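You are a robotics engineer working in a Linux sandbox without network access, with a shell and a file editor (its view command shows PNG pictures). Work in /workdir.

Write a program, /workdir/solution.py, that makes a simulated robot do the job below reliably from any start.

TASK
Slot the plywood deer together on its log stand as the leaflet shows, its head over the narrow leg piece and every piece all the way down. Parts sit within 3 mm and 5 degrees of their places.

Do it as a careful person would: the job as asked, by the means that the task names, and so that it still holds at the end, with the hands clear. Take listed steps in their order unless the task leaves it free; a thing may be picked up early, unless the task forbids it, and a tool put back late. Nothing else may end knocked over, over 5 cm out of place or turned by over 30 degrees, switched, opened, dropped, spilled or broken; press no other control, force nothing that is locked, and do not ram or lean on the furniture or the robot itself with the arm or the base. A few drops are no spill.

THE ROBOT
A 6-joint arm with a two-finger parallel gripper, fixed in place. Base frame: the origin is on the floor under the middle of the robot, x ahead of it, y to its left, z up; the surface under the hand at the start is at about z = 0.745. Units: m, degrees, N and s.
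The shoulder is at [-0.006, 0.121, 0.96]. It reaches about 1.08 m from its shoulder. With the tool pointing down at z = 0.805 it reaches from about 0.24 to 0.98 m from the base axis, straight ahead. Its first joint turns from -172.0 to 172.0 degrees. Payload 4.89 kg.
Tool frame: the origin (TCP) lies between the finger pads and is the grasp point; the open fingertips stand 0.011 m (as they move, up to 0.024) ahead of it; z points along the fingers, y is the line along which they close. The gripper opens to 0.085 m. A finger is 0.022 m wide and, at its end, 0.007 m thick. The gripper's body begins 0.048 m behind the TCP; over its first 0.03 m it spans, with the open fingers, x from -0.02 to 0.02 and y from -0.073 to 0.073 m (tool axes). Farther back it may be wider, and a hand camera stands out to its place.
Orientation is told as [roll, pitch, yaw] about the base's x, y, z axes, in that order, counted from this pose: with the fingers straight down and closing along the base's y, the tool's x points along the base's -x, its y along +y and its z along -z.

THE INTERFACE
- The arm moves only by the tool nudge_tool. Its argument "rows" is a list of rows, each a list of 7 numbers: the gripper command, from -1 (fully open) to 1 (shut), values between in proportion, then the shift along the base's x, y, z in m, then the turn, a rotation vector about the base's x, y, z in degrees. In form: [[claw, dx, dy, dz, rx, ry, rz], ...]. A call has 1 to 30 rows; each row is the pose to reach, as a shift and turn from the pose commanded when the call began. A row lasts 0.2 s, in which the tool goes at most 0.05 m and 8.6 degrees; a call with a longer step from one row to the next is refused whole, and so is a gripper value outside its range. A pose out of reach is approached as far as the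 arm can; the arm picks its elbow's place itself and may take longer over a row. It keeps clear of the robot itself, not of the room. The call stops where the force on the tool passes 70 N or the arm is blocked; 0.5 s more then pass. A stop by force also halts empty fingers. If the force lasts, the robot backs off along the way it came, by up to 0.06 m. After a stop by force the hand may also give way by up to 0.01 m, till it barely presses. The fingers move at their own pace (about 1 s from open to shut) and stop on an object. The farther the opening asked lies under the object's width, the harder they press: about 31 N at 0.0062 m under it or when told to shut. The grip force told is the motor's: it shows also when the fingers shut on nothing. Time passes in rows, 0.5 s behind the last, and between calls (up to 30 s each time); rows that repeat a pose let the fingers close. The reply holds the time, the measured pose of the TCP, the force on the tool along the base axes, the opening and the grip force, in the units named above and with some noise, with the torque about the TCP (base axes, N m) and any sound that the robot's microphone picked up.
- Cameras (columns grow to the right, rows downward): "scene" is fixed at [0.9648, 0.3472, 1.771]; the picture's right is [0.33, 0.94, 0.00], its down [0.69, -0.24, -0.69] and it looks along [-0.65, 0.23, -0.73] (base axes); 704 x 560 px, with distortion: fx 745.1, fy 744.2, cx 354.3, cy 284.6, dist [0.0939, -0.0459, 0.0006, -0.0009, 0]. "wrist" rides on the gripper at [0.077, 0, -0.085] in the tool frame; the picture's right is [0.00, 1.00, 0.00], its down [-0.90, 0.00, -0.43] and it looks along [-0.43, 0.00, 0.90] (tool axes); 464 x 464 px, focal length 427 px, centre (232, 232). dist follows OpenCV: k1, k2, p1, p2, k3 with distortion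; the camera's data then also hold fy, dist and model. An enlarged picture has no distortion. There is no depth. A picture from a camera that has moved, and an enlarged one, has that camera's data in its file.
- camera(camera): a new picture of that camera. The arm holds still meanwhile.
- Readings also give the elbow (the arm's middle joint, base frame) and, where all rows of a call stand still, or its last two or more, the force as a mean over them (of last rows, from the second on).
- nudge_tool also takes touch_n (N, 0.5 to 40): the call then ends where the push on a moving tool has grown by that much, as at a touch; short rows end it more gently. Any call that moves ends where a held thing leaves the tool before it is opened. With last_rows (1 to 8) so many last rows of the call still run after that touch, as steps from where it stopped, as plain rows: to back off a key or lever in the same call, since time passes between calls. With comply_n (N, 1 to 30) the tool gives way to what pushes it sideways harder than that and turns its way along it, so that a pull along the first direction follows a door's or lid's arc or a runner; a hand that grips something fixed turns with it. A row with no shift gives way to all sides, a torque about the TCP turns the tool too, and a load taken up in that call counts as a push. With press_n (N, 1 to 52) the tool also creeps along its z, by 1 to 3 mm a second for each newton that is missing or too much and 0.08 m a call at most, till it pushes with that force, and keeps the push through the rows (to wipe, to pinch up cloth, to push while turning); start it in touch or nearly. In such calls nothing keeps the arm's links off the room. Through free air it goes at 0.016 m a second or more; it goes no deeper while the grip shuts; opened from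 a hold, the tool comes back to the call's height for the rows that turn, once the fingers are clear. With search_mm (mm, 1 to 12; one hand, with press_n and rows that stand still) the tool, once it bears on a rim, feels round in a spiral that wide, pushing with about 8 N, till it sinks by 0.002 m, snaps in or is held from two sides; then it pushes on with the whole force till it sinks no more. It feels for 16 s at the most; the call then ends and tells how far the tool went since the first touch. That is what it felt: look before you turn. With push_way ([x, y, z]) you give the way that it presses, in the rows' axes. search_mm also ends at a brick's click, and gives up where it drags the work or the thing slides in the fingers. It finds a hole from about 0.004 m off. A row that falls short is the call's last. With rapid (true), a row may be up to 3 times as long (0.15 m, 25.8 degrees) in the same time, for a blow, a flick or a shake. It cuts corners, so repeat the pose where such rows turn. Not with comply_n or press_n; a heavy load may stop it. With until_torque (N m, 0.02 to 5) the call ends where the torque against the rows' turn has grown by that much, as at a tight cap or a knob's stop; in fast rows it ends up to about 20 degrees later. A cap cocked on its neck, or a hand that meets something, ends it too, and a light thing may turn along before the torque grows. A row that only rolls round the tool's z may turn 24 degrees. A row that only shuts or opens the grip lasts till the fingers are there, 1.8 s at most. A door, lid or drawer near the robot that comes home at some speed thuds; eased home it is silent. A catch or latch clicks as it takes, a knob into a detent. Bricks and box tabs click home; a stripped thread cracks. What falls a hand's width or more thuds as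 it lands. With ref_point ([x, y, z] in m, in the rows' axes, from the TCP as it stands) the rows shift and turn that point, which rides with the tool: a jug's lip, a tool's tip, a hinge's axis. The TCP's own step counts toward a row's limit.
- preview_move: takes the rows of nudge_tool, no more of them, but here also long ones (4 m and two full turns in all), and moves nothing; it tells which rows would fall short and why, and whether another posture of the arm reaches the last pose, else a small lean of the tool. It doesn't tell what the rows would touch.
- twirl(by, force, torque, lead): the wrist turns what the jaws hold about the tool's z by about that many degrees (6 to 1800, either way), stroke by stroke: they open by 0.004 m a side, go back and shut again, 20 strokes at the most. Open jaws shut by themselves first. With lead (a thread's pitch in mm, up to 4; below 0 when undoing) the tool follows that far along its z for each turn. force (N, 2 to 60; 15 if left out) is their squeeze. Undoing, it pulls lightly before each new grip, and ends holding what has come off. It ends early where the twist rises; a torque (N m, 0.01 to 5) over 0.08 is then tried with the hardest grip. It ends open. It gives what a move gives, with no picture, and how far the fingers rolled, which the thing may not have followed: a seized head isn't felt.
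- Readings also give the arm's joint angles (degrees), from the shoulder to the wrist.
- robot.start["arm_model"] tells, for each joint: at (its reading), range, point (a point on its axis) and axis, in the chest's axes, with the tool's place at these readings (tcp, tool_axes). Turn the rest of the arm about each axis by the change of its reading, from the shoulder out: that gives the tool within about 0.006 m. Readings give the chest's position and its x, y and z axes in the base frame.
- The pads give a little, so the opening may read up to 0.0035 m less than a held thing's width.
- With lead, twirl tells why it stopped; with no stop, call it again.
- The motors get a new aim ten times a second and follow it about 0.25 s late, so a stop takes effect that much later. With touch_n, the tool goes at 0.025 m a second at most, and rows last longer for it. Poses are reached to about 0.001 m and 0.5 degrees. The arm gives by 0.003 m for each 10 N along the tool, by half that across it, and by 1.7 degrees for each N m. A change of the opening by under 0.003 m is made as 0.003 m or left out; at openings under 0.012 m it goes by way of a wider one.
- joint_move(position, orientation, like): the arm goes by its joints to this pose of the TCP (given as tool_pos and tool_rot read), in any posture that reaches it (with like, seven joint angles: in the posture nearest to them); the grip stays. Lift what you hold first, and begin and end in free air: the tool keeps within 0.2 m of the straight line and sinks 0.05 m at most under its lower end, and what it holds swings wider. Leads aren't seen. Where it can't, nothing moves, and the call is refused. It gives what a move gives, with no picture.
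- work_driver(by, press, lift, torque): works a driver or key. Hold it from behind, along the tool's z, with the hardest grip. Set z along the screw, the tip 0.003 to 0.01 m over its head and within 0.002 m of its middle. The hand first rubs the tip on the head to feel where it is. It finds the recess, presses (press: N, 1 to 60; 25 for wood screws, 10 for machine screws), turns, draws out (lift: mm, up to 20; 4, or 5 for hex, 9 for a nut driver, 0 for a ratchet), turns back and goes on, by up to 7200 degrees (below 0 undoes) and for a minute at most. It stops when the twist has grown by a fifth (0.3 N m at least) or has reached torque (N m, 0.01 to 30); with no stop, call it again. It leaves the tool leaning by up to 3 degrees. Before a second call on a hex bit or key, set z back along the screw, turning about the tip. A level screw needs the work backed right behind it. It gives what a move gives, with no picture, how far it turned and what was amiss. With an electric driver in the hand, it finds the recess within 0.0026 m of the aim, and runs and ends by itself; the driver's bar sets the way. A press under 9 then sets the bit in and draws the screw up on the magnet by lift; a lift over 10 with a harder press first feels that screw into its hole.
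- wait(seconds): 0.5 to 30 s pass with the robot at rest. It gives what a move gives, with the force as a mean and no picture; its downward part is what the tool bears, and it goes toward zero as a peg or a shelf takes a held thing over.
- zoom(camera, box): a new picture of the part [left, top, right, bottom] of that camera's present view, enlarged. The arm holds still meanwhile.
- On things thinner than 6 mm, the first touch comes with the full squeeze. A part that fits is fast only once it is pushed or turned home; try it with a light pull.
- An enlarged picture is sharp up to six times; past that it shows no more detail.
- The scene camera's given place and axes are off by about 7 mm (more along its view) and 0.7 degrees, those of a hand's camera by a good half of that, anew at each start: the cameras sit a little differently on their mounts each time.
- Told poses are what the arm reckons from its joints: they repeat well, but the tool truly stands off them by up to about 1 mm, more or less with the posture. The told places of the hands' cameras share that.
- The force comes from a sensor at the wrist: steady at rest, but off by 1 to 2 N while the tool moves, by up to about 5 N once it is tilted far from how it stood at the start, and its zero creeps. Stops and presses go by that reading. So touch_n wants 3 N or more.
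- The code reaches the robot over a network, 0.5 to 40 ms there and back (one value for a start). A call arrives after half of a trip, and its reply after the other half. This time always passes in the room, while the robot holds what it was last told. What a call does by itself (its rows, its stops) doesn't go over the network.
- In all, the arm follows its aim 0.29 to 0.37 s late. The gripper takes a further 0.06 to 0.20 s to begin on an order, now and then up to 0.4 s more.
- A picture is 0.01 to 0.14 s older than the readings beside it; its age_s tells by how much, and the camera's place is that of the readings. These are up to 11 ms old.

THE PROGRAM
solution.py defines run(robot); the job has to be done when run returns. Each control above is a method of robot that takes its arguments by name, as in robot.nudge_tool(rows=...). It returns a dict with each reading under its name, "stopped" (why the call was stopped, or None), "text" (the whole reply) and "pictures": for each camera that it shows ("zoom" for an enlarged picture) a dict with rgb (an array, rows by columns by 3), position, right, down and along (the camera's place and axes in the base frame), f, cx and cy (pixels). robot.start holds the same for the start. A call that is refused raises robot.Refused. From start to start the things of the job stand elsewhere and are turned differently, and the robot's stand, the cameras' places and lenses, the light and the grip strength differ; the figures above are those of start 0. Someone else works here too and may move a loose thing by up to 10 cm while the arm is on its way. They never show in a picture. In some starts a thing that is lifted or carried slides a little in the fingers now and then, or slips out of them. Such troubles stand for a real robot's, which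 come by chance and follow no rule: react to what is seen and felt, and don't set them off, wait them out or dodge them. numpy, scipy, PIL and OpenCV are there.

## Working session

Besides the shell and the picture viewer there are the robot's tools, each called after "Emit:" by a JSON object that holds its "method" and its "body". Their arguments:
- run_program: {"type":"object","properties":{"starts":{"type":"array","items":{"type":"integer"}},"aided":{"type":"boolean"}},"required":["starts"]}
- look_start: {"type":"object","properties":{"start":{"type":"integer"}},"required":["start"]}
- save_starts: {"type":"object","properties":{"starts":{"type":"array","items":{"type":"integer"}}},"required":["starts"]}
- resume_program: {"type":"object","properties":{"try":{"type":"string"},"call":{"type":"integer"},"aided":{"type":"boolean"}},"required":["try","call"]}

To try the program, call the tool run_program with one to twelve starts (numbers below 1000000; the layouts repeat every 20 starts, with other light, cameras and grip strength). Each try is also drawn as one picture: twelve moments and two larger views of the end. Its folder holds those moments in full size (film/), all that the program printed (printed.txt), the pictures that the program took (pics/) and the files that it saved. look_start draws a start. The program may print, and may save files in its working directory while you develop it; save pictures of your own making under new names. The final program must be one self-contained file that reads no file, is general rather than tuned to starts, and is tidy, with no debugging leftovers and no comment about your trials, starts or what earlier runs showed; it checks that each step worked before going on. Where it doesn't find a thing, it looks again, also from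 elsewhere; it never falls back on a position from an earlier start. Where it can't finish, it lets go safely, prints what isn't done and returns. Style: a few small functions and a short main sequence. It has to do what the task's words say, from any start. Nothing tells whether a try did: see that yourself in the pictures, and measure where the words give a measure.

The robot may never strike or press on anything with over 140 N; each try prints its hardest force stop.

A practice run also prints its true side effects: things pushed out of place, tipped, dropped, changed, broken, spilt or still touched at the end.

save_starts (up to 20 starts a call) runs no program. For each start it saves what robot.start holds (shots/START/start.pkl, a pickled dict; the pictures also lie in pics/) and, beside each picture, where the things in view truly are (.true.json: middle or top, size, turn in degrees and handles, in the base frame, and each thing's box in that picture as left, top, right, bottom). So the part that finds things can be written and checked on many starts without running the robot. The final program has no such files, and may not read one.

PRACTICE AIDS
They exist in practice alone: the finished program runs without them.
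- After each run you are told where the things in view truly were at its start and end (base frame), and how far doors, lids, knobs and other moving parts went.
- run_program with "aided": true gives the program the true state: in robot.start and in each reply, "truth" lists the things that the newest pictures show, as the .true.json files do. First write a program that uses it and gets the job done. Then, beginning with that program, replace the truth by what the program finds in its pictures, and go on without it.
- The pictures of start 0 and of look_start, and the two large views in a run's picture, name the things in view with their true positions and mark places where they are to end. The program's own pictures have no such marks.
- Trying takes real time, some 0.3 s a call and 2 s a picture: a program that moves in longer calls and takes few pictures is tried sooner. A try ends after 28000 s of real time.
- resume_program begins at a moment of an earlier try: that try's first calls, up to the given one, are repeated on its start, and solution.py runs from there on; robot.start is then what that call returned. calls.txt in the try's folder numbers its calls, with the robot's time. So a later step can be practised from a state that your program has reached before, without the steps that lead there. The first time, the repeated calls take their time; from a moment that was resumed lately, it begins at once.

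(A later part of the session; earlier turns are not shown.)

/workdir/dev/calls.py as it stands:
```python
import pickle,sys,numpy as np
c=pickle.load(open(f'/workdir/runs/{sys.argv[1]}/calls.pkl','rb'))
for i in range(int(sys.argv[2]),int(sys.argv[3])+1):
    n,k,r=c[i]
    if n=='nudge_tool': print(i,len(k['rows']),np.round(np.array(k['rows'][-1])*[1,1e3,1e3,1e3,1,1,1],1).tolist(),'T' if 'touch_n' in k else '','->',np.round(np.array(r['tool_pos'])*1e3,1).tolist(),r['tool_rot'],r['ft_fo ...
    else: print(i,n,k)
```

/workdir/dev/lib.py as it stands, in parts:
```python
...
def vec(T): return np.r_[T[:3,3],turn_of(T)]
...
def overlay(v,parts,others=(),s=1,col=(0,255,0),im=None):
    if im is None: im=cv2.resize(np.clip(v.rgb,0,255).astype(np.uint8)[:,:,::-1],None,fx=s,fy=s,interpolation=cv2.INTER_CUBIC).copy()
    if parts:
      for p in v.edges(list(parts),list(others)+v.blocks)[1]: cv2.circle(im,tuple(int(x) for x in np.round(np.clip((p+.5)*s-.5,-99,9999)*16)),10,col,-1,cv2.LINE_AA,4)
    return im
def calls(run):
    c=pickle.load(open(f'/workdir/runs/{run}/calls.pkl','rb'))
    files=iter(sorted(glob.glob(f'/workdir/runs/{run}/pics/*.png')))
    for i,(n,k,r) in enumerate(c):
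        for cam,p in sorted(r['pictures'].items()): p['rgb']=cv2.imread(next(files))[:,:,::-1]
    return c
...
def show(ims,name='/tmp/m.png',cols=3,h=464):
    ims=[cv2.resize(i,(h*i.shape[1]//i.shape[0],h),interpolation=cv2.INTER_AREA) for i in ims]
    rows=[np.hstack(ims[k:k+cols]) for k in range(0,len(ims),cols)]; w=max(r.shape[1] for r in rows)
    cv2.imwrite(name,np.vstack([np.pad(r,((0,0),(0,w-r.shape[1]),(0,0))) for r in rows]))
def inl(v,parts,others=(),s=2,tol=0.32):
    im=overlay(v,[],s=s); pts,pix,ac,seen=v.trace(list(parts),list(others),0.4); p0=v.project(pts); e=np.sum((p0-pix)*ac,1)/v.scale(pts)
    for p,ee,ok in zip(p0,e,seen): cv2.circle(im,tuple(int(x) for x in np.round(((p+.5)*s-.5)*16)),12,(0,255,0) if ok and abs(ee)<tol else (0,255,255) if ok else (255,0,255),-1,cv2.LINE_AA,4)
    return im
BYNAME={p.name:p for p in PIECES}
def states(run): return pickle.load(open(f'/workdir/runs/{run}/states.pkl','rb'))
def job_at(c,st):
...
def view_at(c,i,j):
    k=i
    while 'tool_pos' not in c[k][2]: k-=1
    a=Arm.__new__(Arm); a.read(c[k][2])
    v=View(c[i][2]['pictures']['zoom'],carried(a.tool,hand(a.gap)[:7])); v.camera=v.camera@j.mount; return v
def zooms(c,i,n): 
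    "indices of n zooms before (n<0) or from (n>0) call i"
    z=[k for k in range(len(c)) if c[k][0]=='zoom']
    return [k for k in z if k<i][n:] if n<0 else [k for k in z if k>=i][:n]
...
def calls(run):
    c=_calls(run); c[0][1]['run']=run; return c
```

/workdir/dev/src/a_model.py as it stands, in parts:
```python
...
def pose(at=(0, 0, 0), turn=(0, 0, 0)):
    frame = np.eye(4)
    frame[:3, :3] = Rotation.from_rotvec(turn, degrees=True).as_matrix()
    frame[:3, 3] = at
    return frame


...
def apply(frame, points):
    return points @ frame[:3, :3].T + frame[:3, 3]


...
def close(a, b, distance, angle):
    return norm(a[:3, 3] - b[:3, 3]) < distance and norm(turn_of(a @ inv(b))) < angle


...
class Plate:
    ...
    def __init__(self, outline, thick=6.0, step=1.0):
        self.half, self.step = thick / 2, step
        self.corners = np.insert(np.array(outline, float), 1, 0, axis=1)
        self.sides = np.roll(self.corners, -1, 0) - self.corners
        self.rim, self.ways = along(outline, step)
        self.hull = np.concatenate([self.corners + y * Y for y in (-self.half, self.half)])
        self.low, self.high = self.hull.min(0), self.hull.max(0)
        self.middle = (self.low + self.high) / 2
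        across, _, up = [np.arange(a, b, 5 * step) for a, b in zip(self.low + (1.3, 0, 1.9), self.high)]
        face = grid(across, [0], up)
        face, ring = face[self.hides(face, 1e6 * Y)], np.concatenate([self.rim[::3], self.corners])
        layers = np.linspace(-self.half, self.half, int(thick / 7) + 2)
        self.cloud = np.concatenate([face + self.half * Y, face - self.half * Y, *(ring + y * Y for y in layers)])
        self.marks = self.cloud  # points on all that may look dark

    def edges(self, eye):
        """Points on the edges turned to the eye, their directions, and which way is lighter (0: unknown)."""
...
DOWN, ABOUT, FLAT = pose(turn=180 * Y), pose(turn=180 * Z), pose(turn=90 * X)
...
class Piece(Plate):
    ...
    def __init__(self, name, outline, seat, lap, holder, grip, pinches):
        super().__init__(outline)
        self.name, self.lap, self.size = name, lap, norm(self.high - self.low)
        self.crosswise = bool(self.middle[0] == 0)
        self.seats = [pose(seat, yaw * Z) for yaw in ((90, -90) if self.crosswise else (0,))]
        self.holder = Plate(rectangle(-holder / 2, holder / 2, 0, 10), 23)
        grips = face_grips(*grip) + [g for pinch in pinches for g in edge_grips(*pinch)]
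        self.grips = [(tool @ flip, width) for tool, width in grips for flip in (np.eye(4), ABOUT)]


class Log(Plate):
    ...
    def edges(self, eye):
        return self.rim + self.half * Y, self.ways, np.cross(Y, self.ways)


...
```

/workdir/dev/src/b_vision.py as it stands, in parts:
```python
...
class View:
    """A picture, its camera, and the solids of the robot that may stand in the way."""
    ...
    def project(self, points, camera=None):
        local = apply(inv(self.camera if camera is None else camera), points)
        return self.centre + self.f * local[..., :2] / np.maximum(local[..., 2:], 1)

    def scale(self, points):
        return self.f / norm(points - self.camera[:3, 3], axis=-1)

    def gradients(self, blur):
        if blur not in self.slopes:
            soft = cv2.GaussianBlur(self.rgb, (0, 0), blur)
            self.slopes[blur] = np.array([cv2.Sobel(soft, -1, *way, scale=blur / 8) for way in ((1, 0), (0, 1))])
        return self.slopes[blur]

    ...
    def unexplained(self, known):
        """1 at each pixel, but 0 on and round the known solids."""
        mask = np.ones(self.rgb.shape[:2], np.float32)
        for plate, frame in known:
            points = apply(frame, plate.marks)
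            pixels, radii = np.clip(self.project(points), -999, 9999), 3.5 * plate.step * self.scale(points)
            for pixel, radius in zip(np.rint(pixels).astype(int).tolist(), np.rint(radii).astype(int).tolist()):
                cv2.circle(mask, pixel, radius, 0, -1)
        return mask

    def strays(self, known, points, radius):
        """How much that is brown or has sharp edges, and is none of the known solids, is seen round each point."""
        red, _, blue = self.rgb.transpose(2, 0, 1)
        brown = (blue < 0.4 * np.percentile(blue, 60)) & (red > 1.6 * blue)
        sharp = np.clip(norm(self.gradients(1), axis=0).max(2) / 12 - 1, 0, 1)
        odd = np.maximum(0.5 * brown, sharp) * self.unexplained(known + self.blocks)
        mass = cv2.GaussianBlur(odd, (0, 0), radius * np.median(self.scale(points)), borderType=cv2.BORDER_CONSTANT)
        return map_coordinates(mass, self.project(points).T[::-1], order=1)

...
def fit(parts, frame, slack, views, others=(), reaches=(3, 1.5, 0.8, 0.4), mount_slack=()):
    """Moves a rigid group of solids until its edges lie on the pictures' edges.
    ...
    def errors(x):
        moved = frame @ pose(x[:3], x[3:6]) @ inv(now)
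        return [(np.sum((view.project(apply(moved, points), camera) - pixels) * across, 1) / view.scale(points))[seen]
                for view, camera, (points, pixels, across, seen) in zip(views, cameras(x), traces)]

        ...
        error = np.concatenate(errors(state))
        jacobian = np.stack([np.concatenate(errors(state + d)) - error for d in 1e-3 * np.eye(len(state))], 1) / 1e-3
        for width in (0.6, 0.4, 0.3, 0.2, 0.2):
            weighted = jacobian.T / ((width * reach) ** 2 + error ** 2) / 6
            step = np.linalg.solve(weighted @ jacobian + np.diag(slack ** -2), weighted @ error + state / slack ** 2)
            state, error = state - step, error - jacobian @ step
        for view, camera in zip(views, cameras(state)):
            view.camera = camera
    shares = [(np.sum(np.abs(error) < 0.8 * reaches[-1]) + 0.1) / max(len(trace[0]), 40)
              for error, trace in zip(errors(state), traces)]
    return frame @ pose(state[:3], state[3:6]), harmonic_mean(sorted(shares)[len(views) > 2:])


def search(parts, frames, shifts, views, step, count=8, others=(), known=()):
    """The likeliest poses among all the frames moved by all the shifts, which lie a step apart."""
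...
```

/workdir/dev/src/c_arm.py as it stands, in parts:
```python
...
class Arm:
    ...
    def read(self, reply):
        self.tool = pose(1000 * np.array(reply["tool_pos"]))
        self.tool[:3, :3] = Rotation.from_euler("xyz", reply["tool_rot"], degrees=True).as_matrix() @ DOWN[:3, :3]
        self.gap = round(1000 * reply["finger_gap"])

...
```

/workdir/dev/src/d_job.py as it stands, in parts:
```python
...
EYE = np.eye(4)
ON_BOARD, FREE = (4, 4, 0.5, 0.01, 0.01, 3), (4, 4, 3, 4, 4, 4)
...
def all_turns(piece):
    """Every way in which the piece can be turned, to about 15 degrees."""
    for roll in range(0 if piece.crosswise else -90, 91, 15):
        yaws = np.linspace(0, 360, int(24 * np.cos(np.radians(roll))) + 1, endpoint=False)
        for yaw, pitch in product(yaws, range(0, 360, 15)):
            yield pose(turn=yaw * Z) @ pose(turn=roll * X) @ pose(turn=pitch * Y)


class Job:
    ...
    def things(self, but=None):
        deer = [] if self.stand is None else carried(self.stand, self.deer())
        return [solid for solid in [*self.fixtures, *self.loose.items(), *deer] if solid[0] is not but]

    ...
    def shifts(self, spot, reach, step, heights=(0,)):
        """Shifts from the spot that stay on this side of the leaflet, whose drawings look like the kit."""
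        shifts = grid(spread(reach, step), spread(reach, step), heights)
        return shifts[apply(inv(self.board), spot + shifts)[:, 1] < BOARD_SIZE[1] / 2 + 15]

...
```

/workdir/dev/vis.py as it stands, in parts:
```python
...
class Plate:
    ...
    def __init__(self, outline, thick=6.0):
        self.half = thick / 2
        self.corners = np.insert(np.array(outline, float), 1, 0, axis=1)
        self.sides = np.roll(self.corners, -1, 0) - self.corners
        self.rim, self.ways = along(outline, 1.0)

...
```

```bash
cd /workdir/runs; for s in 43 58; do echo == $s; awk '/DROP/{n++} n>=2' 025_start$s/log.txt | head -n 24 | cut -c1-130; done; echo == 40; grep -v "fit " 025_start40/log.txt | cut -c1-70 | tr '\n' ';' | cut -c1-3000; cd ../dev; cat > /tmp/b.py <<'E'
exec(open('/workdir/dev/lib.py').read())
ims=[]
for s in (43,58):
    run=f'025_start{s}'; c=calls(run); S=states(run)
    last=[x for x in S if x[1]=='put'][-1][0]
    st=[x for x in S if x[1]=='find_fallen' and x[0]>last][0]; j=job_at(c,st); print(s,st[0],st[2])
    z=zooms(c,st[0],6)
    ims+=[overlay(view_at(c,k,j),[]) for k in z]
show(ims,cols=6,h=320)
E
python /tmp/b.py
```

```text
== 43
  DROP antlers (407.6 728.9 957.8 -126.5 127.8 0.1)
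[179] TROUBLE drop
[181] find_again antlers
[181] watch_deer
    fit bodyx4 v2 0.68 (350.5 728.8 753.8 0 0 -0.6) d(0 0.1 0 0 0 0.0)
[186] inspect antlers
    fit antlerx1 v2 0.03 (408.1 731.2 864.7 2.4 -3.9 88.4) d(2.7 -0.2 -0.1 -1.1 -3.9 -1.0)
[190] find_fallen antlers
    fit antlerx1 v3 0.19 (406.6 690.6 814.6 -103.3 19.2 129.0) d(1 -1.9 -0.4 -2.2 2.7 2.3)*
    fit antlerx1 v3 0.29 (410.2 765.5 734.1 -2.3 -62 -31.5) d(0 1.1 -0.7 1.6 0.4 2.8)*
[208] find_fallen antlers
[214] find_fallen antlers
    fit antlerx1 v3 0.55 (701.4 540.1 745.9 15.7 -59.8 -8.6) d(-0.8 0.8 1.4 1.4 -0.3 -1.6)*
    fit antlerx1 v3 0.26 (417.2 712.9 737.7 -49.2 67 89.2) d(2.7 -2.1 -1.5 -3.5 -1.4 1.9)
[232] find_fallen antlers
    fit antlerx1 v3 0.19 (418.3 723.9 792.5 81.6 37.2 -109.2) d(0.1 1.4 -0.1 1.4 -1.5 -0.5)*
    fit antlerx1 v3 0.25 (335.7 770.5 777.4 18.2 102.7 28.2) d(-0.6 -2.9 0.3 -1.8 0.9 -1.5)*
[250] find_fallen antlers
    fit antlerx1 v3 0.21 (-11.3 782.7 727.7 21.1 -16 -88.3) d(-0.9 -2.5 0.7 -6.2 1.3 -4.4)*
[262] find_fallen antlers
    fit antlerx1 v3 0.48 (112.1 533.8 774.1 4.9 -119.3 -9.4) d(1.6 2.7 5.2 2.7 0.4 5.6)*
    fit antlerx1 v3 0.47 (146.1 538.5 747 8.2 -69.3 -5.7) d(5.7 -2.4 4.7 -1.7 5.5 5.4)*
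[280] find_fallen antlers
    fit antlerx1 v3 0.79 (369.4 729.6 864.5 100.3 99.4 42.1) d(0.1 -0.3 0.1 -0.6 -0.1 0.1)*
== 58
  DROP body (96.4 719.4 887.6 0.3 -179.5 0.5)
[237] TROUBLE drop
[239] find_again body
[239] inspect body
    fit bodyx1 v2 0.07 (87.5 720.5 754.5 2.3 -3.7 1.3) d(2.9 0.7 1 2.4 -3.8 0.8)
[244] find_fallen body
    fit bodyx1 v3 0.74 (85.7 718.8 768 -98.1 -2.3 3.1) d(-0.9 9 2.7 4.9 1.4 -6.6)*
    fit bodyx1 v3 0.47 (28 739.7 932.9 -161 1.9 -13.7) d(-2.3 -1.4 0.6 3.5 -5.3 0.5)*
[262] find_fallen body
    fit bodyx1 v3 0.72 (85.6 719.1 767.6 -97.9 -2.2 3.1) d(-2.4 10.1 0.4 5.1 1.4 -6.5)*
    fit bodyx1 v3 0.35 (9.7 724.5 923.8 3.1 -164.8 -36.8) d(-3.5 1.2 0.4 -10 -3.7 -1.9)*
[280] find_fallen body
[287] find_fallen body
    fit bodyx1 v3 0.40 (203.7 802.6 753.6 -25.3 -42.5 168.6) d(0.2 -8.3 -2.2 -12.8 2.1 -3.8)*
    fit bodyx1 v3 0.33 (313 741.5 815.2 102 -37.8 140.7) d(-2 -4.2 -1.4 -2.5 0.9 2.8)*
[305] find_fallen body
    fit bodyx1 v3 0.71 (85.7 719.1 768.2 -98.3 -2.3 2.9) d(0.3 9.1 0.3 4.8 1.4 -6.7)*
    fit bodyx1 v3 0.49 (98 751.7 904 -146.4 10.1 -74.3) d(-2.6 -2.8 6.2 1.7 -6.3 1.3)*
[323] find_fallen body
    fit bodyx1 v3 0.28 (59.8 706.7 814.2 -46.8 21.3 -168.0) d(-5.4 7.3 -0.2 0.6 -1.2 0.2)*
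    fit bodyx1 v3 0.46 (78.3 491.3 720.6 -17.4 -9.3 178.0) d(-3.3 2.1 3.2 8.9 -3.8 1.7)*
[341] find_fallen body
    fit bodyx1 v3 0.75 (85.8 718.7 768.1 -98 -2.1 3.1) d(-0.9 0.6 -2.1 5.1 1.4 -6.4)*
    fit bodyx1 v3 0.47 (308.5 780.7 826.3 -83.1 -19.2 150.9) d(6.7 -1 -3.1 0.1 -2.3 0.7)*
== 40
[3] find_stand;[8] calibrate;[17] survey;[21] inspect narrow leg piece;[25] inspect body;[33] inspect wide leg piece;[37] inspect antlers;[41] inspect tail;    grip [0] 6 (30 665 813.8 -0.7 179.8 0);[45] pick narrow leg piece;[52] push_home;[52] put narrow leg piece;  DROP narrow leg piece (112.1 699.5 914.9 -59 169.8 -0.5);[55] TROUBLE drop;[57] find_again narrow leg piece;[57] watch_deer;[62] find_fallen narrow leg piece;[74] drag narrow leg piece;[82] find_again narrow leg piece;[82] inspect narrow leg piece;[88] find_fallen narrow leg piece;[100] drag narrow leg piece;[108] find_again narrow leg piece;[108] inspect narrow leg piece;[114] drag narrow leg piece;[123] find_again narrow leg piece;[123] inspect narrow leg piece;[129] find_fallen narrow leg piece;[141] drag narrow leg piece;[149] find_again narrow leg piece;[149] inspect narrow leg piece;[155] drag narrow leg piece;[163] find_again narrow leg piece;[163] inspect narrow leg piece;[169] drag narrow leg piece;[177] find_again narrow leg piece;[177] inspect narrow leg piece;[183] drag narrow leg piece;[191] find_again narrow leg piece;[191] inspect narrow leg piece;    grip [75] 44 (-12.9 715 776 -176.5 -31.6 -0.4);[197] pick narrow leg piece;[204] push_home;[204] put narrow leg piece;[209] measure_hold;[215] find_again narrow leg piece;[215] inspect narrow leg piece;    grip [31] 44 (-91.6 632.2 778.4 -113.8 89.8 47.3);[221] pick narrow leg piece;[228] push_home;[228] put narrow leg piece;[233] measure_hold;[235] TROUBLE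 it no longer sits well in the fingers;[239] find_again narrow leg piece;[239] watch_deer;[245] inspect narrow leg piece;[249] find_fallen narrow leg piece;    grip [30] 44 (308.9 736.7 781.6 -135.5 -52.9 -68.0);[261] pick narrow leg piece;[270] push_home;[270] put narrow leg piece;[276] measure_hold;[282] check narrow leg piece;[282] watch_deer;    grip [0] 6 (370.4 770.2 813.7 -0.3 179.9 -0.2);[288] pick wide leg piece;[295] push_home;[295] put wide leg piece;[299] measure_hold;[302] measure_hold;[308] check wide leg piece;[308] watch_deer;    grip [0] 6 (-3 770 793 -0.3 179.9 -0.1);[313] pick body;[320] push_home;[320] put body;[323] measure_hold;[326] measure_hold;[332] check body;[332] watch_deer;    grip [0] 6 (435.3 665.1 803.3 179.8 0.2 0.3);[337] pick antlers;[344] push_home;[344] put antlers;  DROP antlers (410.5 677.3 908 178.7 -19.9 0.3);[347] TROUBLE drop;[349] find_again antlers;[349] find_fallen antlers;    grip [0] 6 (423.1 670.3 813 -8.7 -179.6 0.2);[362] pick antlers;[370] push_home;[370] put antlers;[374] measure_hold;[380] check antlers;[380] watch_deer;    grip [0] 6 (340.3 645.3 800.4 179.7 -0.6 -0.5);[385] pick tail;[393] push_home;[393] put tail;  DROP tail (340.3 644.6 976.9 179.8 0.8 -0.8);[395] TROUBLE drop;[397] find_again tail;[397] inspect tail;[403] find_fallen tail;[415] drag tail;[422] find_again tail;[422] inspect tail;[429] find_fallen tail;    grip [42] 25.5 (352 697.6 778.6 -179.1 2.3 -2.5);[441] pick tail;[448] push_home;[448] put 
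43 190 ['antlers', array([407.63, 728.39, 753.62])]
58 244 ['body', array([ 98.92, 719.4 , 753.77])]
```

View /tmp/m.png

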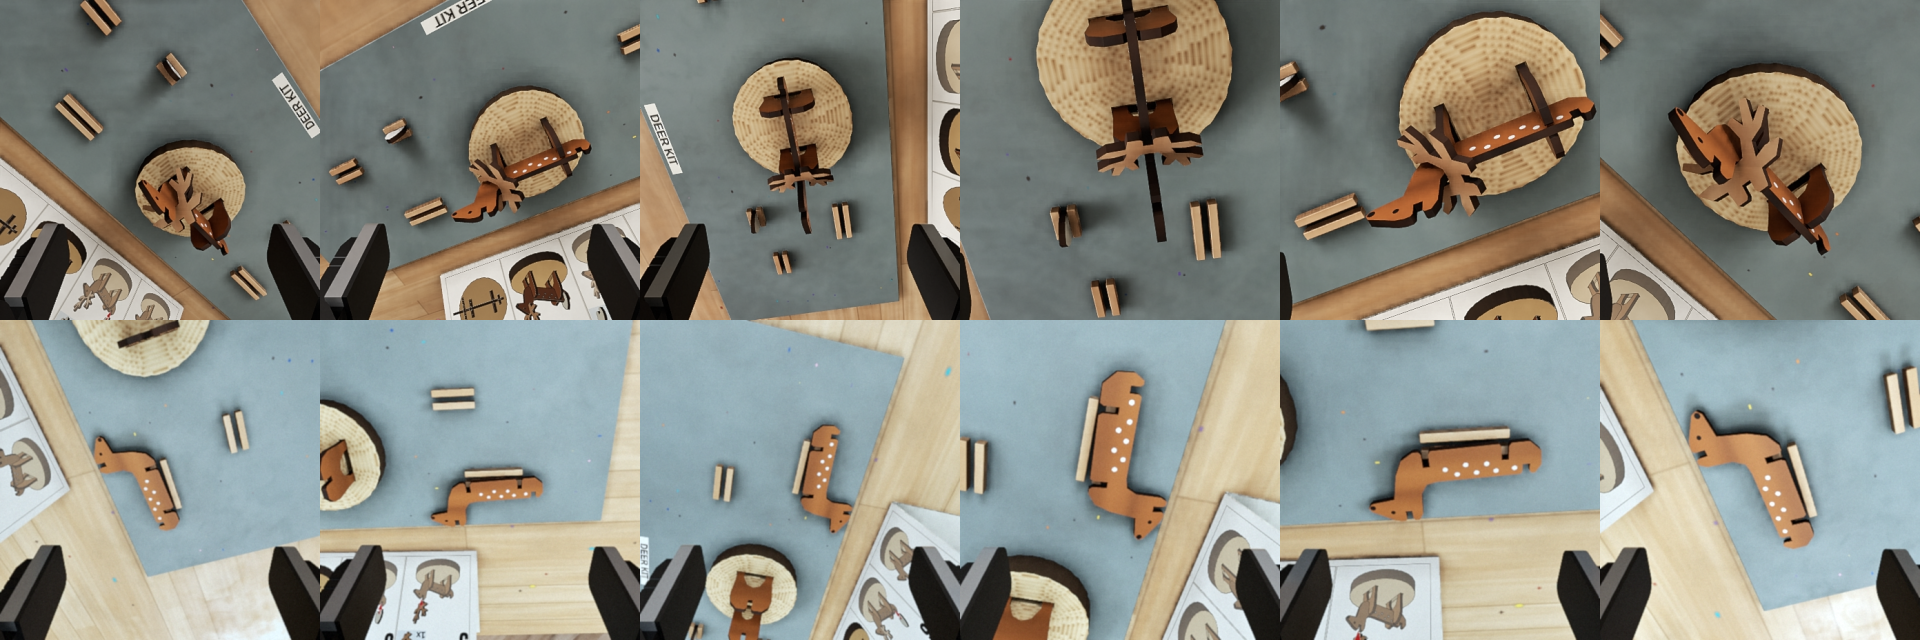

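```bash
cd /workdir/runs; awk '/^\[280\]/{n++} n>=1' 025_start43/log.txt | grep -v "fit bodyx4" | head -n 30 | cut -c1-130; grep -A1 "find_fallen\|inspect narrow" 025_start40/log.txt | grep "fit narrow" | sed -n 2,14p | cut -c1-110
```

```text
[280] find_fallen antlers
    fit antlerx1 v3 0.79 (369.4 729.6 864.5 100.3 99.4 42.1) d(0.1 -0.3 0.1 -0.6 -0.1 0.1)*
[292] drag antlers
[298] find_again antlers
[298] watch_deer
[303] find_fallen antlers
    fit antlerx1 v3 0.16 (409.6 715.4 774 49.4 23.6 -121.3) d(0.8 0.4 1.5 -0.4 -0.6 0.3)*
    fit antlerx1 v3 0.32 (376.3 779.2 777.6 -1.7 -132.5 0.7) d(2.5 -1.9 -0.4 0 2.5 1.5)*
[321] find_fallen antlers
[327] find_fallen antlers
    fit antlerx1 v3 0.28 (427.4 727.9 766.2 -103.1 92 69.0) d(-4.5 0.9 1.7 2.5 2 -1.3)*
[339] find_fallen antlers
    fit antlerx1 v3 0.15 (402.7 679.5 817.4 -72.8 41.9 139.4) d(-2.7 1 0.4 1.3 -0.2 1.9)*
    fit antlerx1 v3 0.17 (413.2 717.7 754.6 31.8 -72.8 17.0) d(2.6 -1.2 -0.6 0.7 -3.5 2.0)*
[357] find_fallen antlers
    fit antlerx1 v3 0.19 (-18.3 768.8 777.6 3.8 -127.3 -8.8) d(-1.4 2.5 4.7 3.7 -7.6 6.3)*
[369] find_fallen antlers
    fit antlerx1 v3 0.50 (101.5 538.4 747.3 8.4 -71.8 -6.6) d(6.4 -2.4 3.4 -1.8 3 4.7)*
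    fit antlerx1 v3 0.51 (146.2 537.1 755.4 8.3 -72.1 -6.4) d(-3.6 -0.5 2.1 -1.7 2.7 4.9)*
[387] find_fallen antlers
    fit antlerx1 v3 0.80 (369.3 736.5 863.4 100 89.9 31.5) d(2.2 -2.7 1.8 -1.9 -1.8 4.5)*
[399] drag antlers
[406] find_again antlers
[406] watch_deer
[411] find_fallen antlers
    fit antlerx1 v3 0.18 (399.6 696.7 838.4 18.7 -151.2 1.6) d(0.8 -2.1 -0.1 -2.3 -2.5 -0.3)
    fit antlerx1 v3 0.29 (383.4 780.4 779.3 2.8 -150 -1.6) d(-1 -1.1 0.7 -0.6 -0.1 -2.3)*
[429] find_fallen antlers
[435] find_fallen antlers
    fit antlerx1 v3 0.24 (423.1 724.9 754.1 5.3 -17.8 -101.6) d(4.7 -1.2 0.2 0.2 -5.4 3.4)*
    fit narrowx1 v3 0.85 (14 711.4 757.2 58.6 83.8 84.7) d(0.7 -3.8 -0.6 -0.9 -5 -14.5)*
    fit narrowx1 v2 0.37 (12.9 713.8 755.9 59 83.3 85.1) d(2.5 -1.3 -0.2 -0.2 -0.2 0.5)
    fit narrowx1 v3 0.81 (-1.6 707.3 757.3 58.6 84 84.5) d(-3 15.7 2 10.7 1.3 -10.0)*
    fit narrowx1 v2 0.82 (-4.2 706.5 756.9 58.6 83.3 84.6) d(0.2 -0.5 -2.7 -0.5 -0.3 0.2)
    fit narrowx1 v2 0.07 (-3.6 706.3 755.7 56 90.6 80.7) d(-0.4 -1.2 0.5 4.7 2.8 -4.2)
    fit narrowx1 v3 0.83 (-27.1 709 756.7 58.8 83.6 84.9) d(-4.1 11.8 -0.4 7.2 -1 13.7)*
    fit narrowx1 v2 0.75 (-30.3 709.1 755.5 58.9 82.4 85.1) d(1.2 -1.2 -3 -0.8 -0.6 0.1)
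    fit narrowx1 v2 0.85 (-34.3 707.5 756.3 58.8 83.2 84.8) d(-0.1 0.8 -4.2 0.6 0.3 -0.3)
    fit narrowx1 v2 0.67 (-39.2 707.8 754 59.3 81.1 85.7) d(2 -2.2 -4.5 -1.4 -0.9 1.0)
    fit narrowx1 v2 0.87 (-42.9 704.2 756.7 58.8 83.4 84.7) d(-2.1 2.8 -4.6 1.5 0.9 -1.0)
    fit narrowx1 v2 0.96 (-103.7 683.1 757.9 89.7 10.6 10.5) d(-0.2 0.2 -0.1 0.1 0.1 0.0)
    fit narrowx1 v2 0.06 (235.5 731.2 767.1 2 1.7 -89.3) d(-0.8 0.9 0.9 0.2 2.3 0.5)
    fit narrowx1 v3 0.74 (348.9 774.1 768.8 92.4 -39.9 -35.1) d(5.3 20.3 1.5 18.8 -2.9 -11.1)*
```

```bash
cd /workdir/dev; python calls.py 025_start40 74 81 | cut -c1-170;  python calls.py 025_start40 114 122 | cut -c1-170; cat > /tmp/b.py <<'E'
exec(open('/workdir/dev/lib.py').read())
ims=[]
for s,i,f in ((43,190,pose((369.4,729.6,864.5),(100.3,99.4,42.1))),(58,244,pose((85.7,718.8,768),(-98.1,-2.3,3.1)))):
    run=f'025_start{s}'; c=calls(run); S=states(run)
    st=[x for x in S if x[1]=='find_fallen' and x[0]==i][0]; j=job_at(c,st); piece=BYNAME[st[2][0]]; spot=st[2][1]
    V=[view_at(c,k,j) for k in zooms(c,st[0],6)]
    step=piece.size/25+2; points=spot+j.shifts(spot,170,step,np.arange(-5,150,step))
    odds=j.odds(piece,points,V[:3])*np.exp(-(norm((points-spot)[:,:2],axis=1)/200)**2); target=points[odds.argmax()]
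    near=norm(points-target,axis=1)<piece.size/2+45; o=odds[near]*j.odds(piece,points[near],V[3:]); truth=apply(f,piece.middle)
    t=norm(points[near]-truth,axis=1).argmin(); print(s,'target',target-truth,'rank',(o>=o[t]).sum(),near.sum(),'best',points[near][o.argmax()]-truth)
    for R in ((6,3,1.5,0.8,0.4),(6,3,1.5,0.8,0.6)):
        g,sh=fit([(piece,EYE)],f,FREE,V[3:],j.things(),R); print(R,sh,vec(g))
    ims+=[inl(v,[(piece,g)],j.things()) for v in V[3:]]
show(ims,cols=3,h=560)
E
python /tmp/b.py
```

```text
74 6 [1.0, 0.0, 0.0, 0.0, 0.0, -0.0, 0.0]  -> [98.8, 716.3, 928.6] [-0.1, -0.2, 165.4] [0.4, -0.2, -0.7] 0.0  []
75 21 [1.0, -47.1, 2.9, -53.9, -0.1, 0.0, -109.2]  -> [51.6, 718.6, 874.5] [0.2, 0.1, 56.1] [-0.1, 0.1, -0.1] 0.0  []
76 6 [1.0, -4.6, 0.2, -5.2, -0.0, -0.1, -10.6]  -> [47.1, 719.6, 869.7] [0.2, 0.1, 45.7] [-0.3, 0.1, -0.3] 0.0  []
77 4 [1.0, 0.0, -0.1, -60.1, -0.0, -0.1, -0.1]  -> [47.1, 719.6, 809.6] [0.2, 0.1, 45.7] [0.2, 0.1, -0.5] 0.0  []
78 15 [1.0, 0.0, -0.1, -33.0, -0.0, -0.1, -0.1] T -> [47.0, 718.8, 784.1] [0.1, 0.1, 45.7] [-0.5, 0.7, 0.0] 0.0 stopped in row 12: t []
79 5 [1.0, 0.1, 0.3, -7.6, 0.0, -0.1, -0.2] T -> [47.1, 719.0, 784.1] [-0.3, -0.1, 45.3] [0.2, 0.1, -0.6] 0.0 stopped in row 4: th []
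80 20 [1.0, -65.8, -23.9, -1.0, -0.0, 0.0, 0.0]  -> [-18.3, 695.2, 782.4] [-0.3, -0.1, 45.2] [0.4, 0.3, -0.9] 0.0  []
81 6 [1.0, 0.3, 0.1, 39.5, 0.0, 0.0, -0.1]  -> [-18.5, 695.2, 822.2] [-0.3, -0.1, 45.2] [0.0, 0.3, -1.0] 0.0  []
114 6 [1.0, 0.0, 0.0, 0.0, -0.0, 0.0, 0.0]  -> [68.7, 671.1, 877.8] [-0.1, -15.1, 123.8] [-1.1, 0.4, -0.2] 0.0  []
115 21 [1.0, -40.1, 43.7, -8.2, -16.3, 3.6, -89.6]  -> [28.0, 714.7, 869.8] [0.2, 0.1, 33.8] [0.6, 0.0, -0.6] 0.0  []
116 3 [1.0, -0.6, 0.8, -0.2, -0.2, -0.2, -1.7]  -> [27.7, 716.2, 869.9] [0.2, 0.1, 32.2] [0.0, 0.0, -0.5] 0.0  []
117 4 [1.0, 0.0, -0.2, -60.1, -0.0, -0.1, -0.1]  -> [27.6, 715.3, 809.5] [-0.2, -0.2, 31.7] [-0.1, 0.7, -0.3] 0.0  []
118 15 [1.0, 0.0, 0.1, -33.0, 0.0, 0.1, 0.1] T -> [27.6, 715.3, 784.1] [-0.2, -0.2, 31.7] [0.5, 0.2, -0.1] 0.0 stopped in row 12: t []
119 5 [1.0, 0.1, 0.3, -7.6, 0.1, 0.3, 0.3] T -> [27.8, 715.9, 784.1] [0.2, 0.1, 32.2] [-0.1, 0.2, 0.1] 0.0 stopped in row 4: th []
120 5 [1.0, -0.1, -0.3, -7.6, -0.1, -0.2, -0.2] T -> [27.8, 715.8, 784.1] [0.2, 0.1, 32.2] [-0.3, 0.1, 0.1] 0.0 stopped in row 4: th []
121 20 [1.0, -70.0, 0.0, -1.0, -0.0, -0.0, -0.0]  -> [-41.7, 715.5, 783.9] [0.2, 0.0, 32.2] [1.0, -0.3, 2.8] 0.0  []
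122 6 [1.0, 0.3, -0.2, 40.6, 0.0, -0.1, -0.0]  -> [-41.8, 715.9, 823.6] [0.2, 0.1, 32.2] [-0.2, 0.1, -0.9] 0.0  []
43 target [ -6.46 -18.12  20.  ] rank 71 13450 best [-6.46 -0.85 20.  ]
(6, 3, 1.5, 0.8, 0.4) 0.7701298701298702 [369.43 729.83 864.62 100.3   99.14  42.31]
(6, 3, 1.5, 0.8, 0.6) 0.7868334099635632 [369.44 729.82 864.63 100.32  99.16  42.29]
58 target [ 10.01 -10.19  13.36] rank 38 7878 best [19.04 -1.15  4.32]
(6, 3, 1.5, 0.8, 0.4) 0.4065464957325371 [ 85.78 718.76 767.95 -98.21  -2.33   3.07]
(6, 3, 1.5, 0.8, 0.6) 0.5477479263518761 [ 85.77 718.77 767.94 -98.15  -2.31   3.08]
```

View /tmp/m.png

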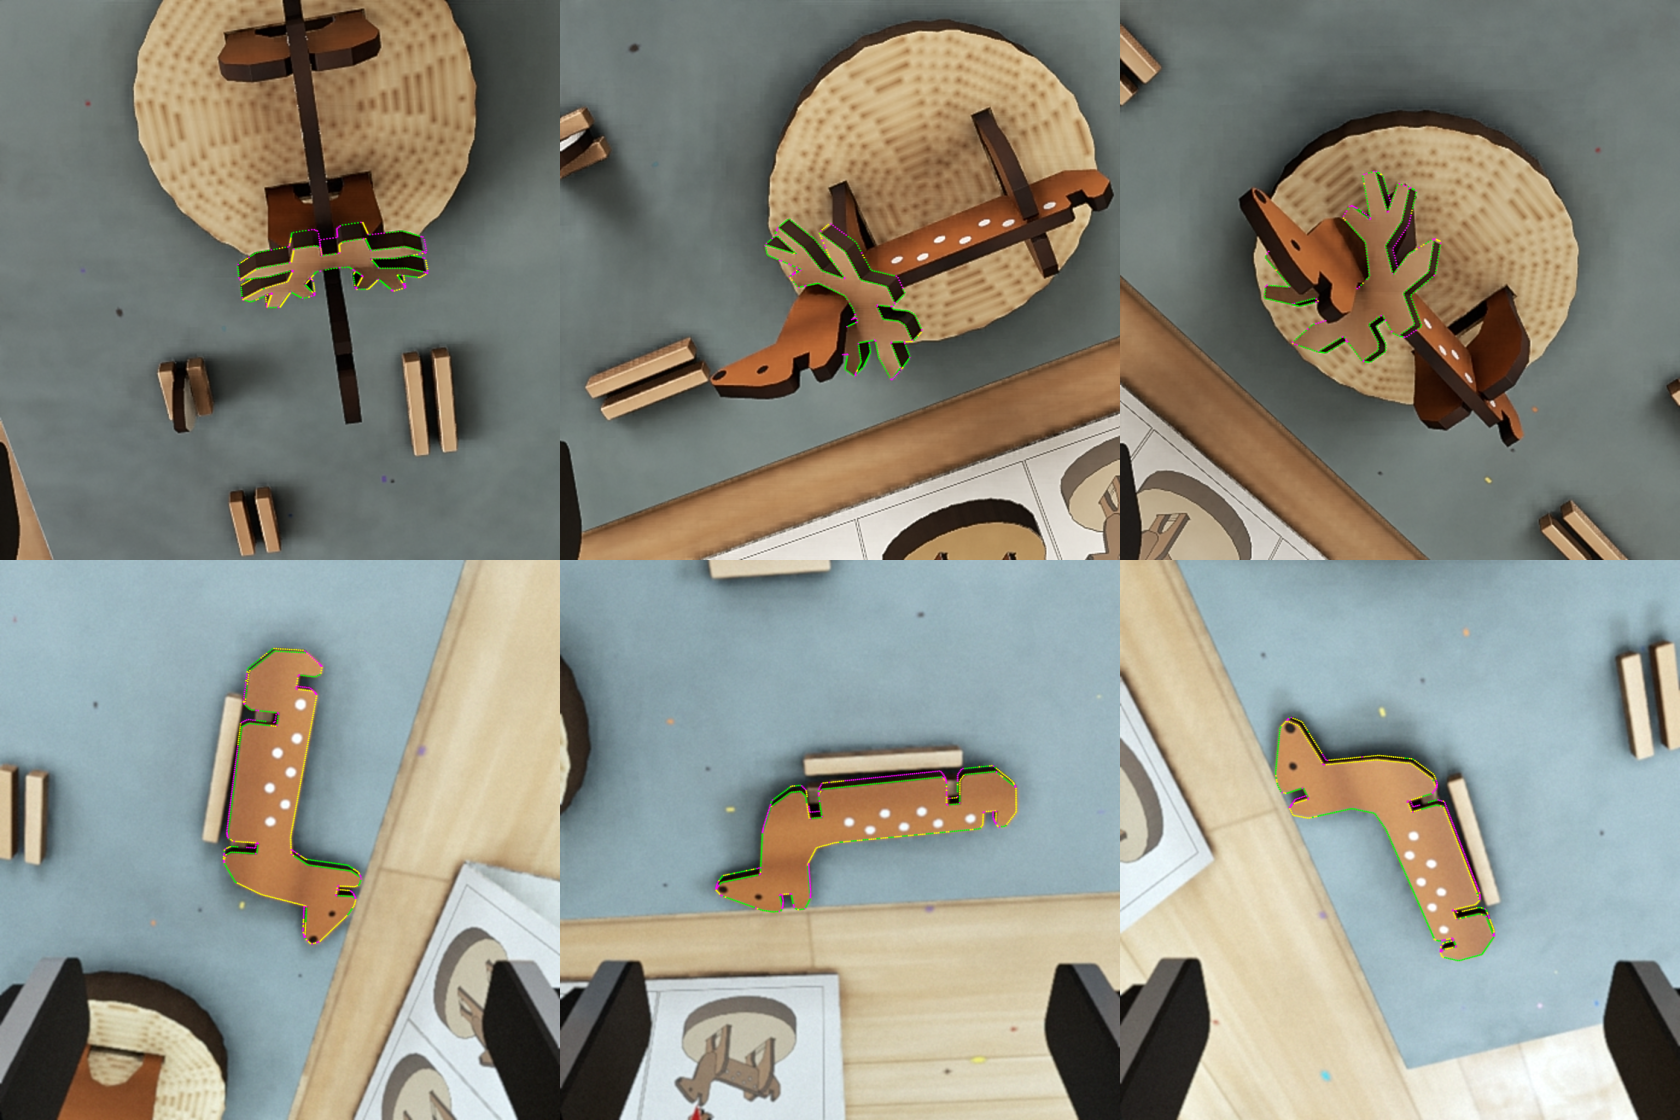

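```bash
cd /workdir/dev; cat > /tmp/b.py <<'E'
exec(open('/workdir/dev/lib.py').read())
from multiprocessing import Pool
cv2.setNumThreads(1)
def unexplained(v,known):
    m=np.ones(v.rgb.shape[:2],np.float32)
    for plate,frame in known:
        thin=MODE and isinstance(plate,Piece)
        if thin and MODE==2: pts=v.edges([(plate,frame)],[])[0]
        else: pts=apply(frame,np.concatenate([plate.rim+3*Y,plate.rim-3*Y]) if thin else plate.marks)
        pix,rad=np.clip(v.project(pts),-999,9999),(1.8 if thin else 3.5)*plate.step*v.scale(pts)
        for p,r in zip(np.rint(pix).astype(int).tolist(),np.rint(rad).astype(int).tolist()): cv2.circle(m,p,r,0,-1)
    return m
def one(a):
    global MODE
    i,mode=a
    run=f'025_start43'; c=calls(run); S=states(run)
    f=pose((369.4,729.6,864.5),(100.3,99.4,42.1)) if i<290 else pose((369.3,736.5,863.4),(100,89.9,31.5))
    st=[x for x in S if x[1]=='find_fallen' and x[0]==i][0]; j=job_at(c,st); piece=BYNAME[st[2][0]]; spot=st[2][1]
    V=[view_at(c,k,j) for k in zooms(c,st[0],6)]; MODE=0; View.unexplained=unexplained
    step=piece.size/25+2; points=spot+j.shifts(spot,170,step,np.arange(-5,150,step))
    odds=j.odds(piece,points,V[:3])*np.exp(-(norm((points-spot)[:,:2],axis=1)/200)**2); target=points[odds.argmax()]
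    near=norm(points-target,axis=1)<piece.size/2+45; o=odds[near]*j.odds(piece,points[near],V[3:]); truth=apply(f,piece.middle)
    t=norm(points[near]-truth,axis=1).argmin(); MODE=mode
    shifts=points[near][np.argsort(-o)[:2000]]-target; frames=[pose(target)@turn@pose(-piece.middle) for turn in all_turns(piece)]
    G=search([(piece,EYE)],frames,shifts,V[3:],step,60,known=j.things())
    ok=[k for k,g in enumerate(G) if close(g@pose(piece.middle),f@pose(piece.middle),9,22) or close(g@pose(piece.middle)@ABOUT,f@pose(piece.middle),9,22)]
    return f"{i} m{mode} rank {(o>=o[t]).sum()} hits {ok}"
with Pool(2) as P:
    for r in P.imap(one,[(i,m) for i in (190,232,303,339) for m in range(3)]): print(r,flush=True)
E
OMP_NUM_THREADS=1 timeout 570 python /tmp/b.py
```

```text
190 m0 rank 71 hits []
190 m1 rank 71 hits [3, 56]
190 m2 rank 71 hits [2, 32]
232 m0 rank 114 hits []
232 m1 rank 114 hits [31]
232 m2 rank 114 hits [24]
303 m0 rank 99 hits []
303 m1 rank 99 hits [3]
303 m2 rank 99 hits [0]
339 m0 rank 165 hits [42]
339 m1 rank 165 hits [3]
339 m2 rank 165 hits [1]
```

```bash
cd /workdir/dev; python - <<'E'
p='src/b_vision.py'; s=open(p).read()
s=s.replace('''        """1 at each pixel, but 0 on and round the known solids."""''','''        """1 at each pixel, but 0 where the known solids may show edges."""''')
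s=s.replace('''3.5 * plate.step * self.scale(points)''','''plate.blot * self.scale(points) + 1''')
s=s.replace('''        """How much that is brown or has sharp edges, and is none of the known solids, is seen round each point."""
        red, _, blue = self.rgb.transpose(2, 0, 1)
        brown = (blue < 0.4 * np.percentile(blue, 60)) & (red > 1.6 * blue)
        sharp = np.clip(norm(self.gradients(1), axis=0).max(2) / 12 - 1, 0, 1)
        odd = np.maximum(0.5 * brown, sharp) * self.unexplained(known + self.blocks)
        mass = cv2.GaussianBlur(odd, (0, 0), radius * np.median(self.scale(points)), borderType=cv2.BORDER_CONSTANT)
''','''        """How dense the sharp edges that belong to none of the known solids are round each point."""
        sharp = np.clip(norm(self.gradients(1), axis=0).max(2) / 10 - 1, 0, 1) * self.unexplained(known + self.blocks)
        mass = cv2.GaussianBlur(sharp, (0, 0), radius * np.median(self.scale(points)), borderType=cv2.BORDER_CONSTANT)
''')
s=s.replace('''    shares = [(np.sum(np.abs(error) < 0.8 * reaches[-1]) + 0.1) / max(len(trace[0]), 40)
              for error, trace in zip(errors(state), traces)]
''','''    shares = []
    for view, error, (points, *_) in zip(views, errors(state), traces):
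        tolerance = max(0.8 * reaches[-1], 0.8 / view.scale(now[:3, 3]))
        shares.append((np.sum(np.abs(error) < tolerance) + 0.1) / max(len(points), 40))
''')
open(p,'w').write(s)
p='src/a_model.py'; s=open(p).read()
s=s.replace("self.half, self.step = thick / 2, step","self.half = thick / 2")
s=s.replace("        self.marks = self.cloud  # points on all that may look dark\n","        self.marks, self.blot = self.cloud, 3.5 * step  # it shows no edges farther than blot from these points\n")
s=s.replace("        self.crosswise = bool","        self.marks, self.blot = np.concatenate([self.rim + self.half * Y, self.rim - self.half * Y]), 1.5\n        self.crosswise = bool")
open(p,'w').write(s)
E
cat > /tmp/b.py <<'E'
exec(open('/workdir/dev/lib.py').read())
END={43:(391,730,844),58:(98,757,763)}; ims=[]
for s in (40,43,48,49,52,56,57,58):
    run=f'025_start{s}'; c=calls(run); S=states(run); prev=None
    for n,st in enumerate(S):
        if st[1]!='find_fallen': prev=None; continue
        if prev: continue
        prev=1
        piece=BYNAME[st[2][0]]; spot=st[2][1]; j=job_at(c,st)
        nxt=[x for x in S[n:] if x[1] in('pick','drag')]
        truth=apply(nxt[0][3]['loose'][piece.name],piece.middle) if nxt else np.array(END[s])
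        views=[view_at(c,k,j) for k in zooms(c,st[0],3)]; step=piece.size/25+2
        points=spot+j.shifts(spot,170,step,np.arange(-5,150,step))
        odds=j.odds(piece,points,views)*np.exp(-(norm((points-spot)[:,:2],axis=1)/200)**2); b=odds.argmax()
        t=norm(points-truth,axis=1).argmin(); far=norm(points-truth,axis=1)>piece.size/2+45
        print(s,st[0],piece.name[:6],'spot off',round(norm((spot-truth)[:2])),'max',odds[b].round(3),'other',odds[far].max().round(3),'err',(points[b]-truth).round(0),'rank',(odds>=odds[t]).sum())
        if (s,st[0]) in ((43,190),(40,403)):
            for v in views:
                im=overlay(v,[]); m=v.unexplained(j.things()+v.blocks); im[m==0]//=2; im[(norm(v.gradients(1),axis=0).max(2)>14)&(m>0)]=(0,255,0); ims.append(im)
show(ims,cols=3,h=440)
E
python /tmp/b.py
```

```text
40 62 narrow spot off 67 max 0.167 other 0.088 err [-0.  2. -8.] rank 2
40 88 narrow spot off 16 max 0.175 other 0.084 err [-1.  4. -8.] rank 5
40 129 narrow spot off 23 max 0.147 other 0.072 err [ 1.  3. -7.] rank 5
40 249 narrow spot off 88 max 0.116 other 0.061 err [-13.  -7.   3.] rank 82
40 349 antler spot off 14 max 0.095 other 0.062 err [-1. -5. 30.] rank 103
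40 403 tail spot off 39 max 0.22 other 0.073 err [ 5.  0. -0.] rank 7
40 429 tail spot off 21 max 0.211 other 0.067 err [4. 1. 4.] rank 23
43 83 wide l spot off 78 max 0.085 other 0.046 err [-17.   4.   3.] rank 251
43 190 antler spot off 17 max 0.045 other 0.026 err [ -6. -12.  14.] rank 41
43 303 antler spot off 0 max 0.042 other 0.026 err [-11. -12.  14.] rank 98
43 411 antler spot off 0 max 0.041 other 0.025 err [-12. -12.  14.] rank 109
48 129 body spot off 68 max 0.058 other 0.02 err [  8.  13. -16.] rank 50
48 155 body spot off 33 max 0.094 other 0.054 err [-9. -1. 14.] rank 24
48 182 body spot off 2 max 0.063 other 0.023 err [-28.   2.  -6.] rank 166
48 261 tail spot off 57 max 0.185 other 0.046 err [-7.  5. -0.] rank 69
49 66 narrow spot off 90 max 0.114 other 0.069 err [-10.  -6.   3.] rank 64
49 92 narrow spot off 36 max 0.119 other 0.05 err [-1.  8. -8.] rank 4
49 122 narrow spot off 33 max 0.123 other 0.055 err [-2.  5. -8.] rank 7
49 204 wide l spot off 76 max 0.054 other 0.027 err [-12. -10.  14.] rank 97
52 151 antler spot off 71 max 0.126 other 0.04 err [ 6.  7. -5.] rank 31
52 203 tail spot off 15 max 0.096 other 0.038 err [ -2. -12.  -5.] rank 310
56 150 tail spot off 19 max 0.047 other 0.036 err [ -1.  17. -23.] rank 160
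57 134 body spot off 18 max 0.062 other 0.025 err [30.  4. 25.] rank 256
57 186 antler spot off 13 max 0.128 other 0.043 err [  9.   5. -13.] rank 67
58 66 narrow spot off 62 max 0.092 other 0.041 err [ 5. -8. -2.] rank 20
58 96 narrow spot off 21 max 0.113 other 0.05 err [ 2.  2. -8.] rank 2
58 125 narrow spot off 21 max 0.131 other 0.055 err [ 1. -3. -8.] rank 9
58 154 narrow spot off 35 max 0.125 other 0.047 err [-1.  6. -8.] rank 4
58 244 body spot off 38 max 0.062 other 0.038 err [10. -1. -5.] rank 11
```

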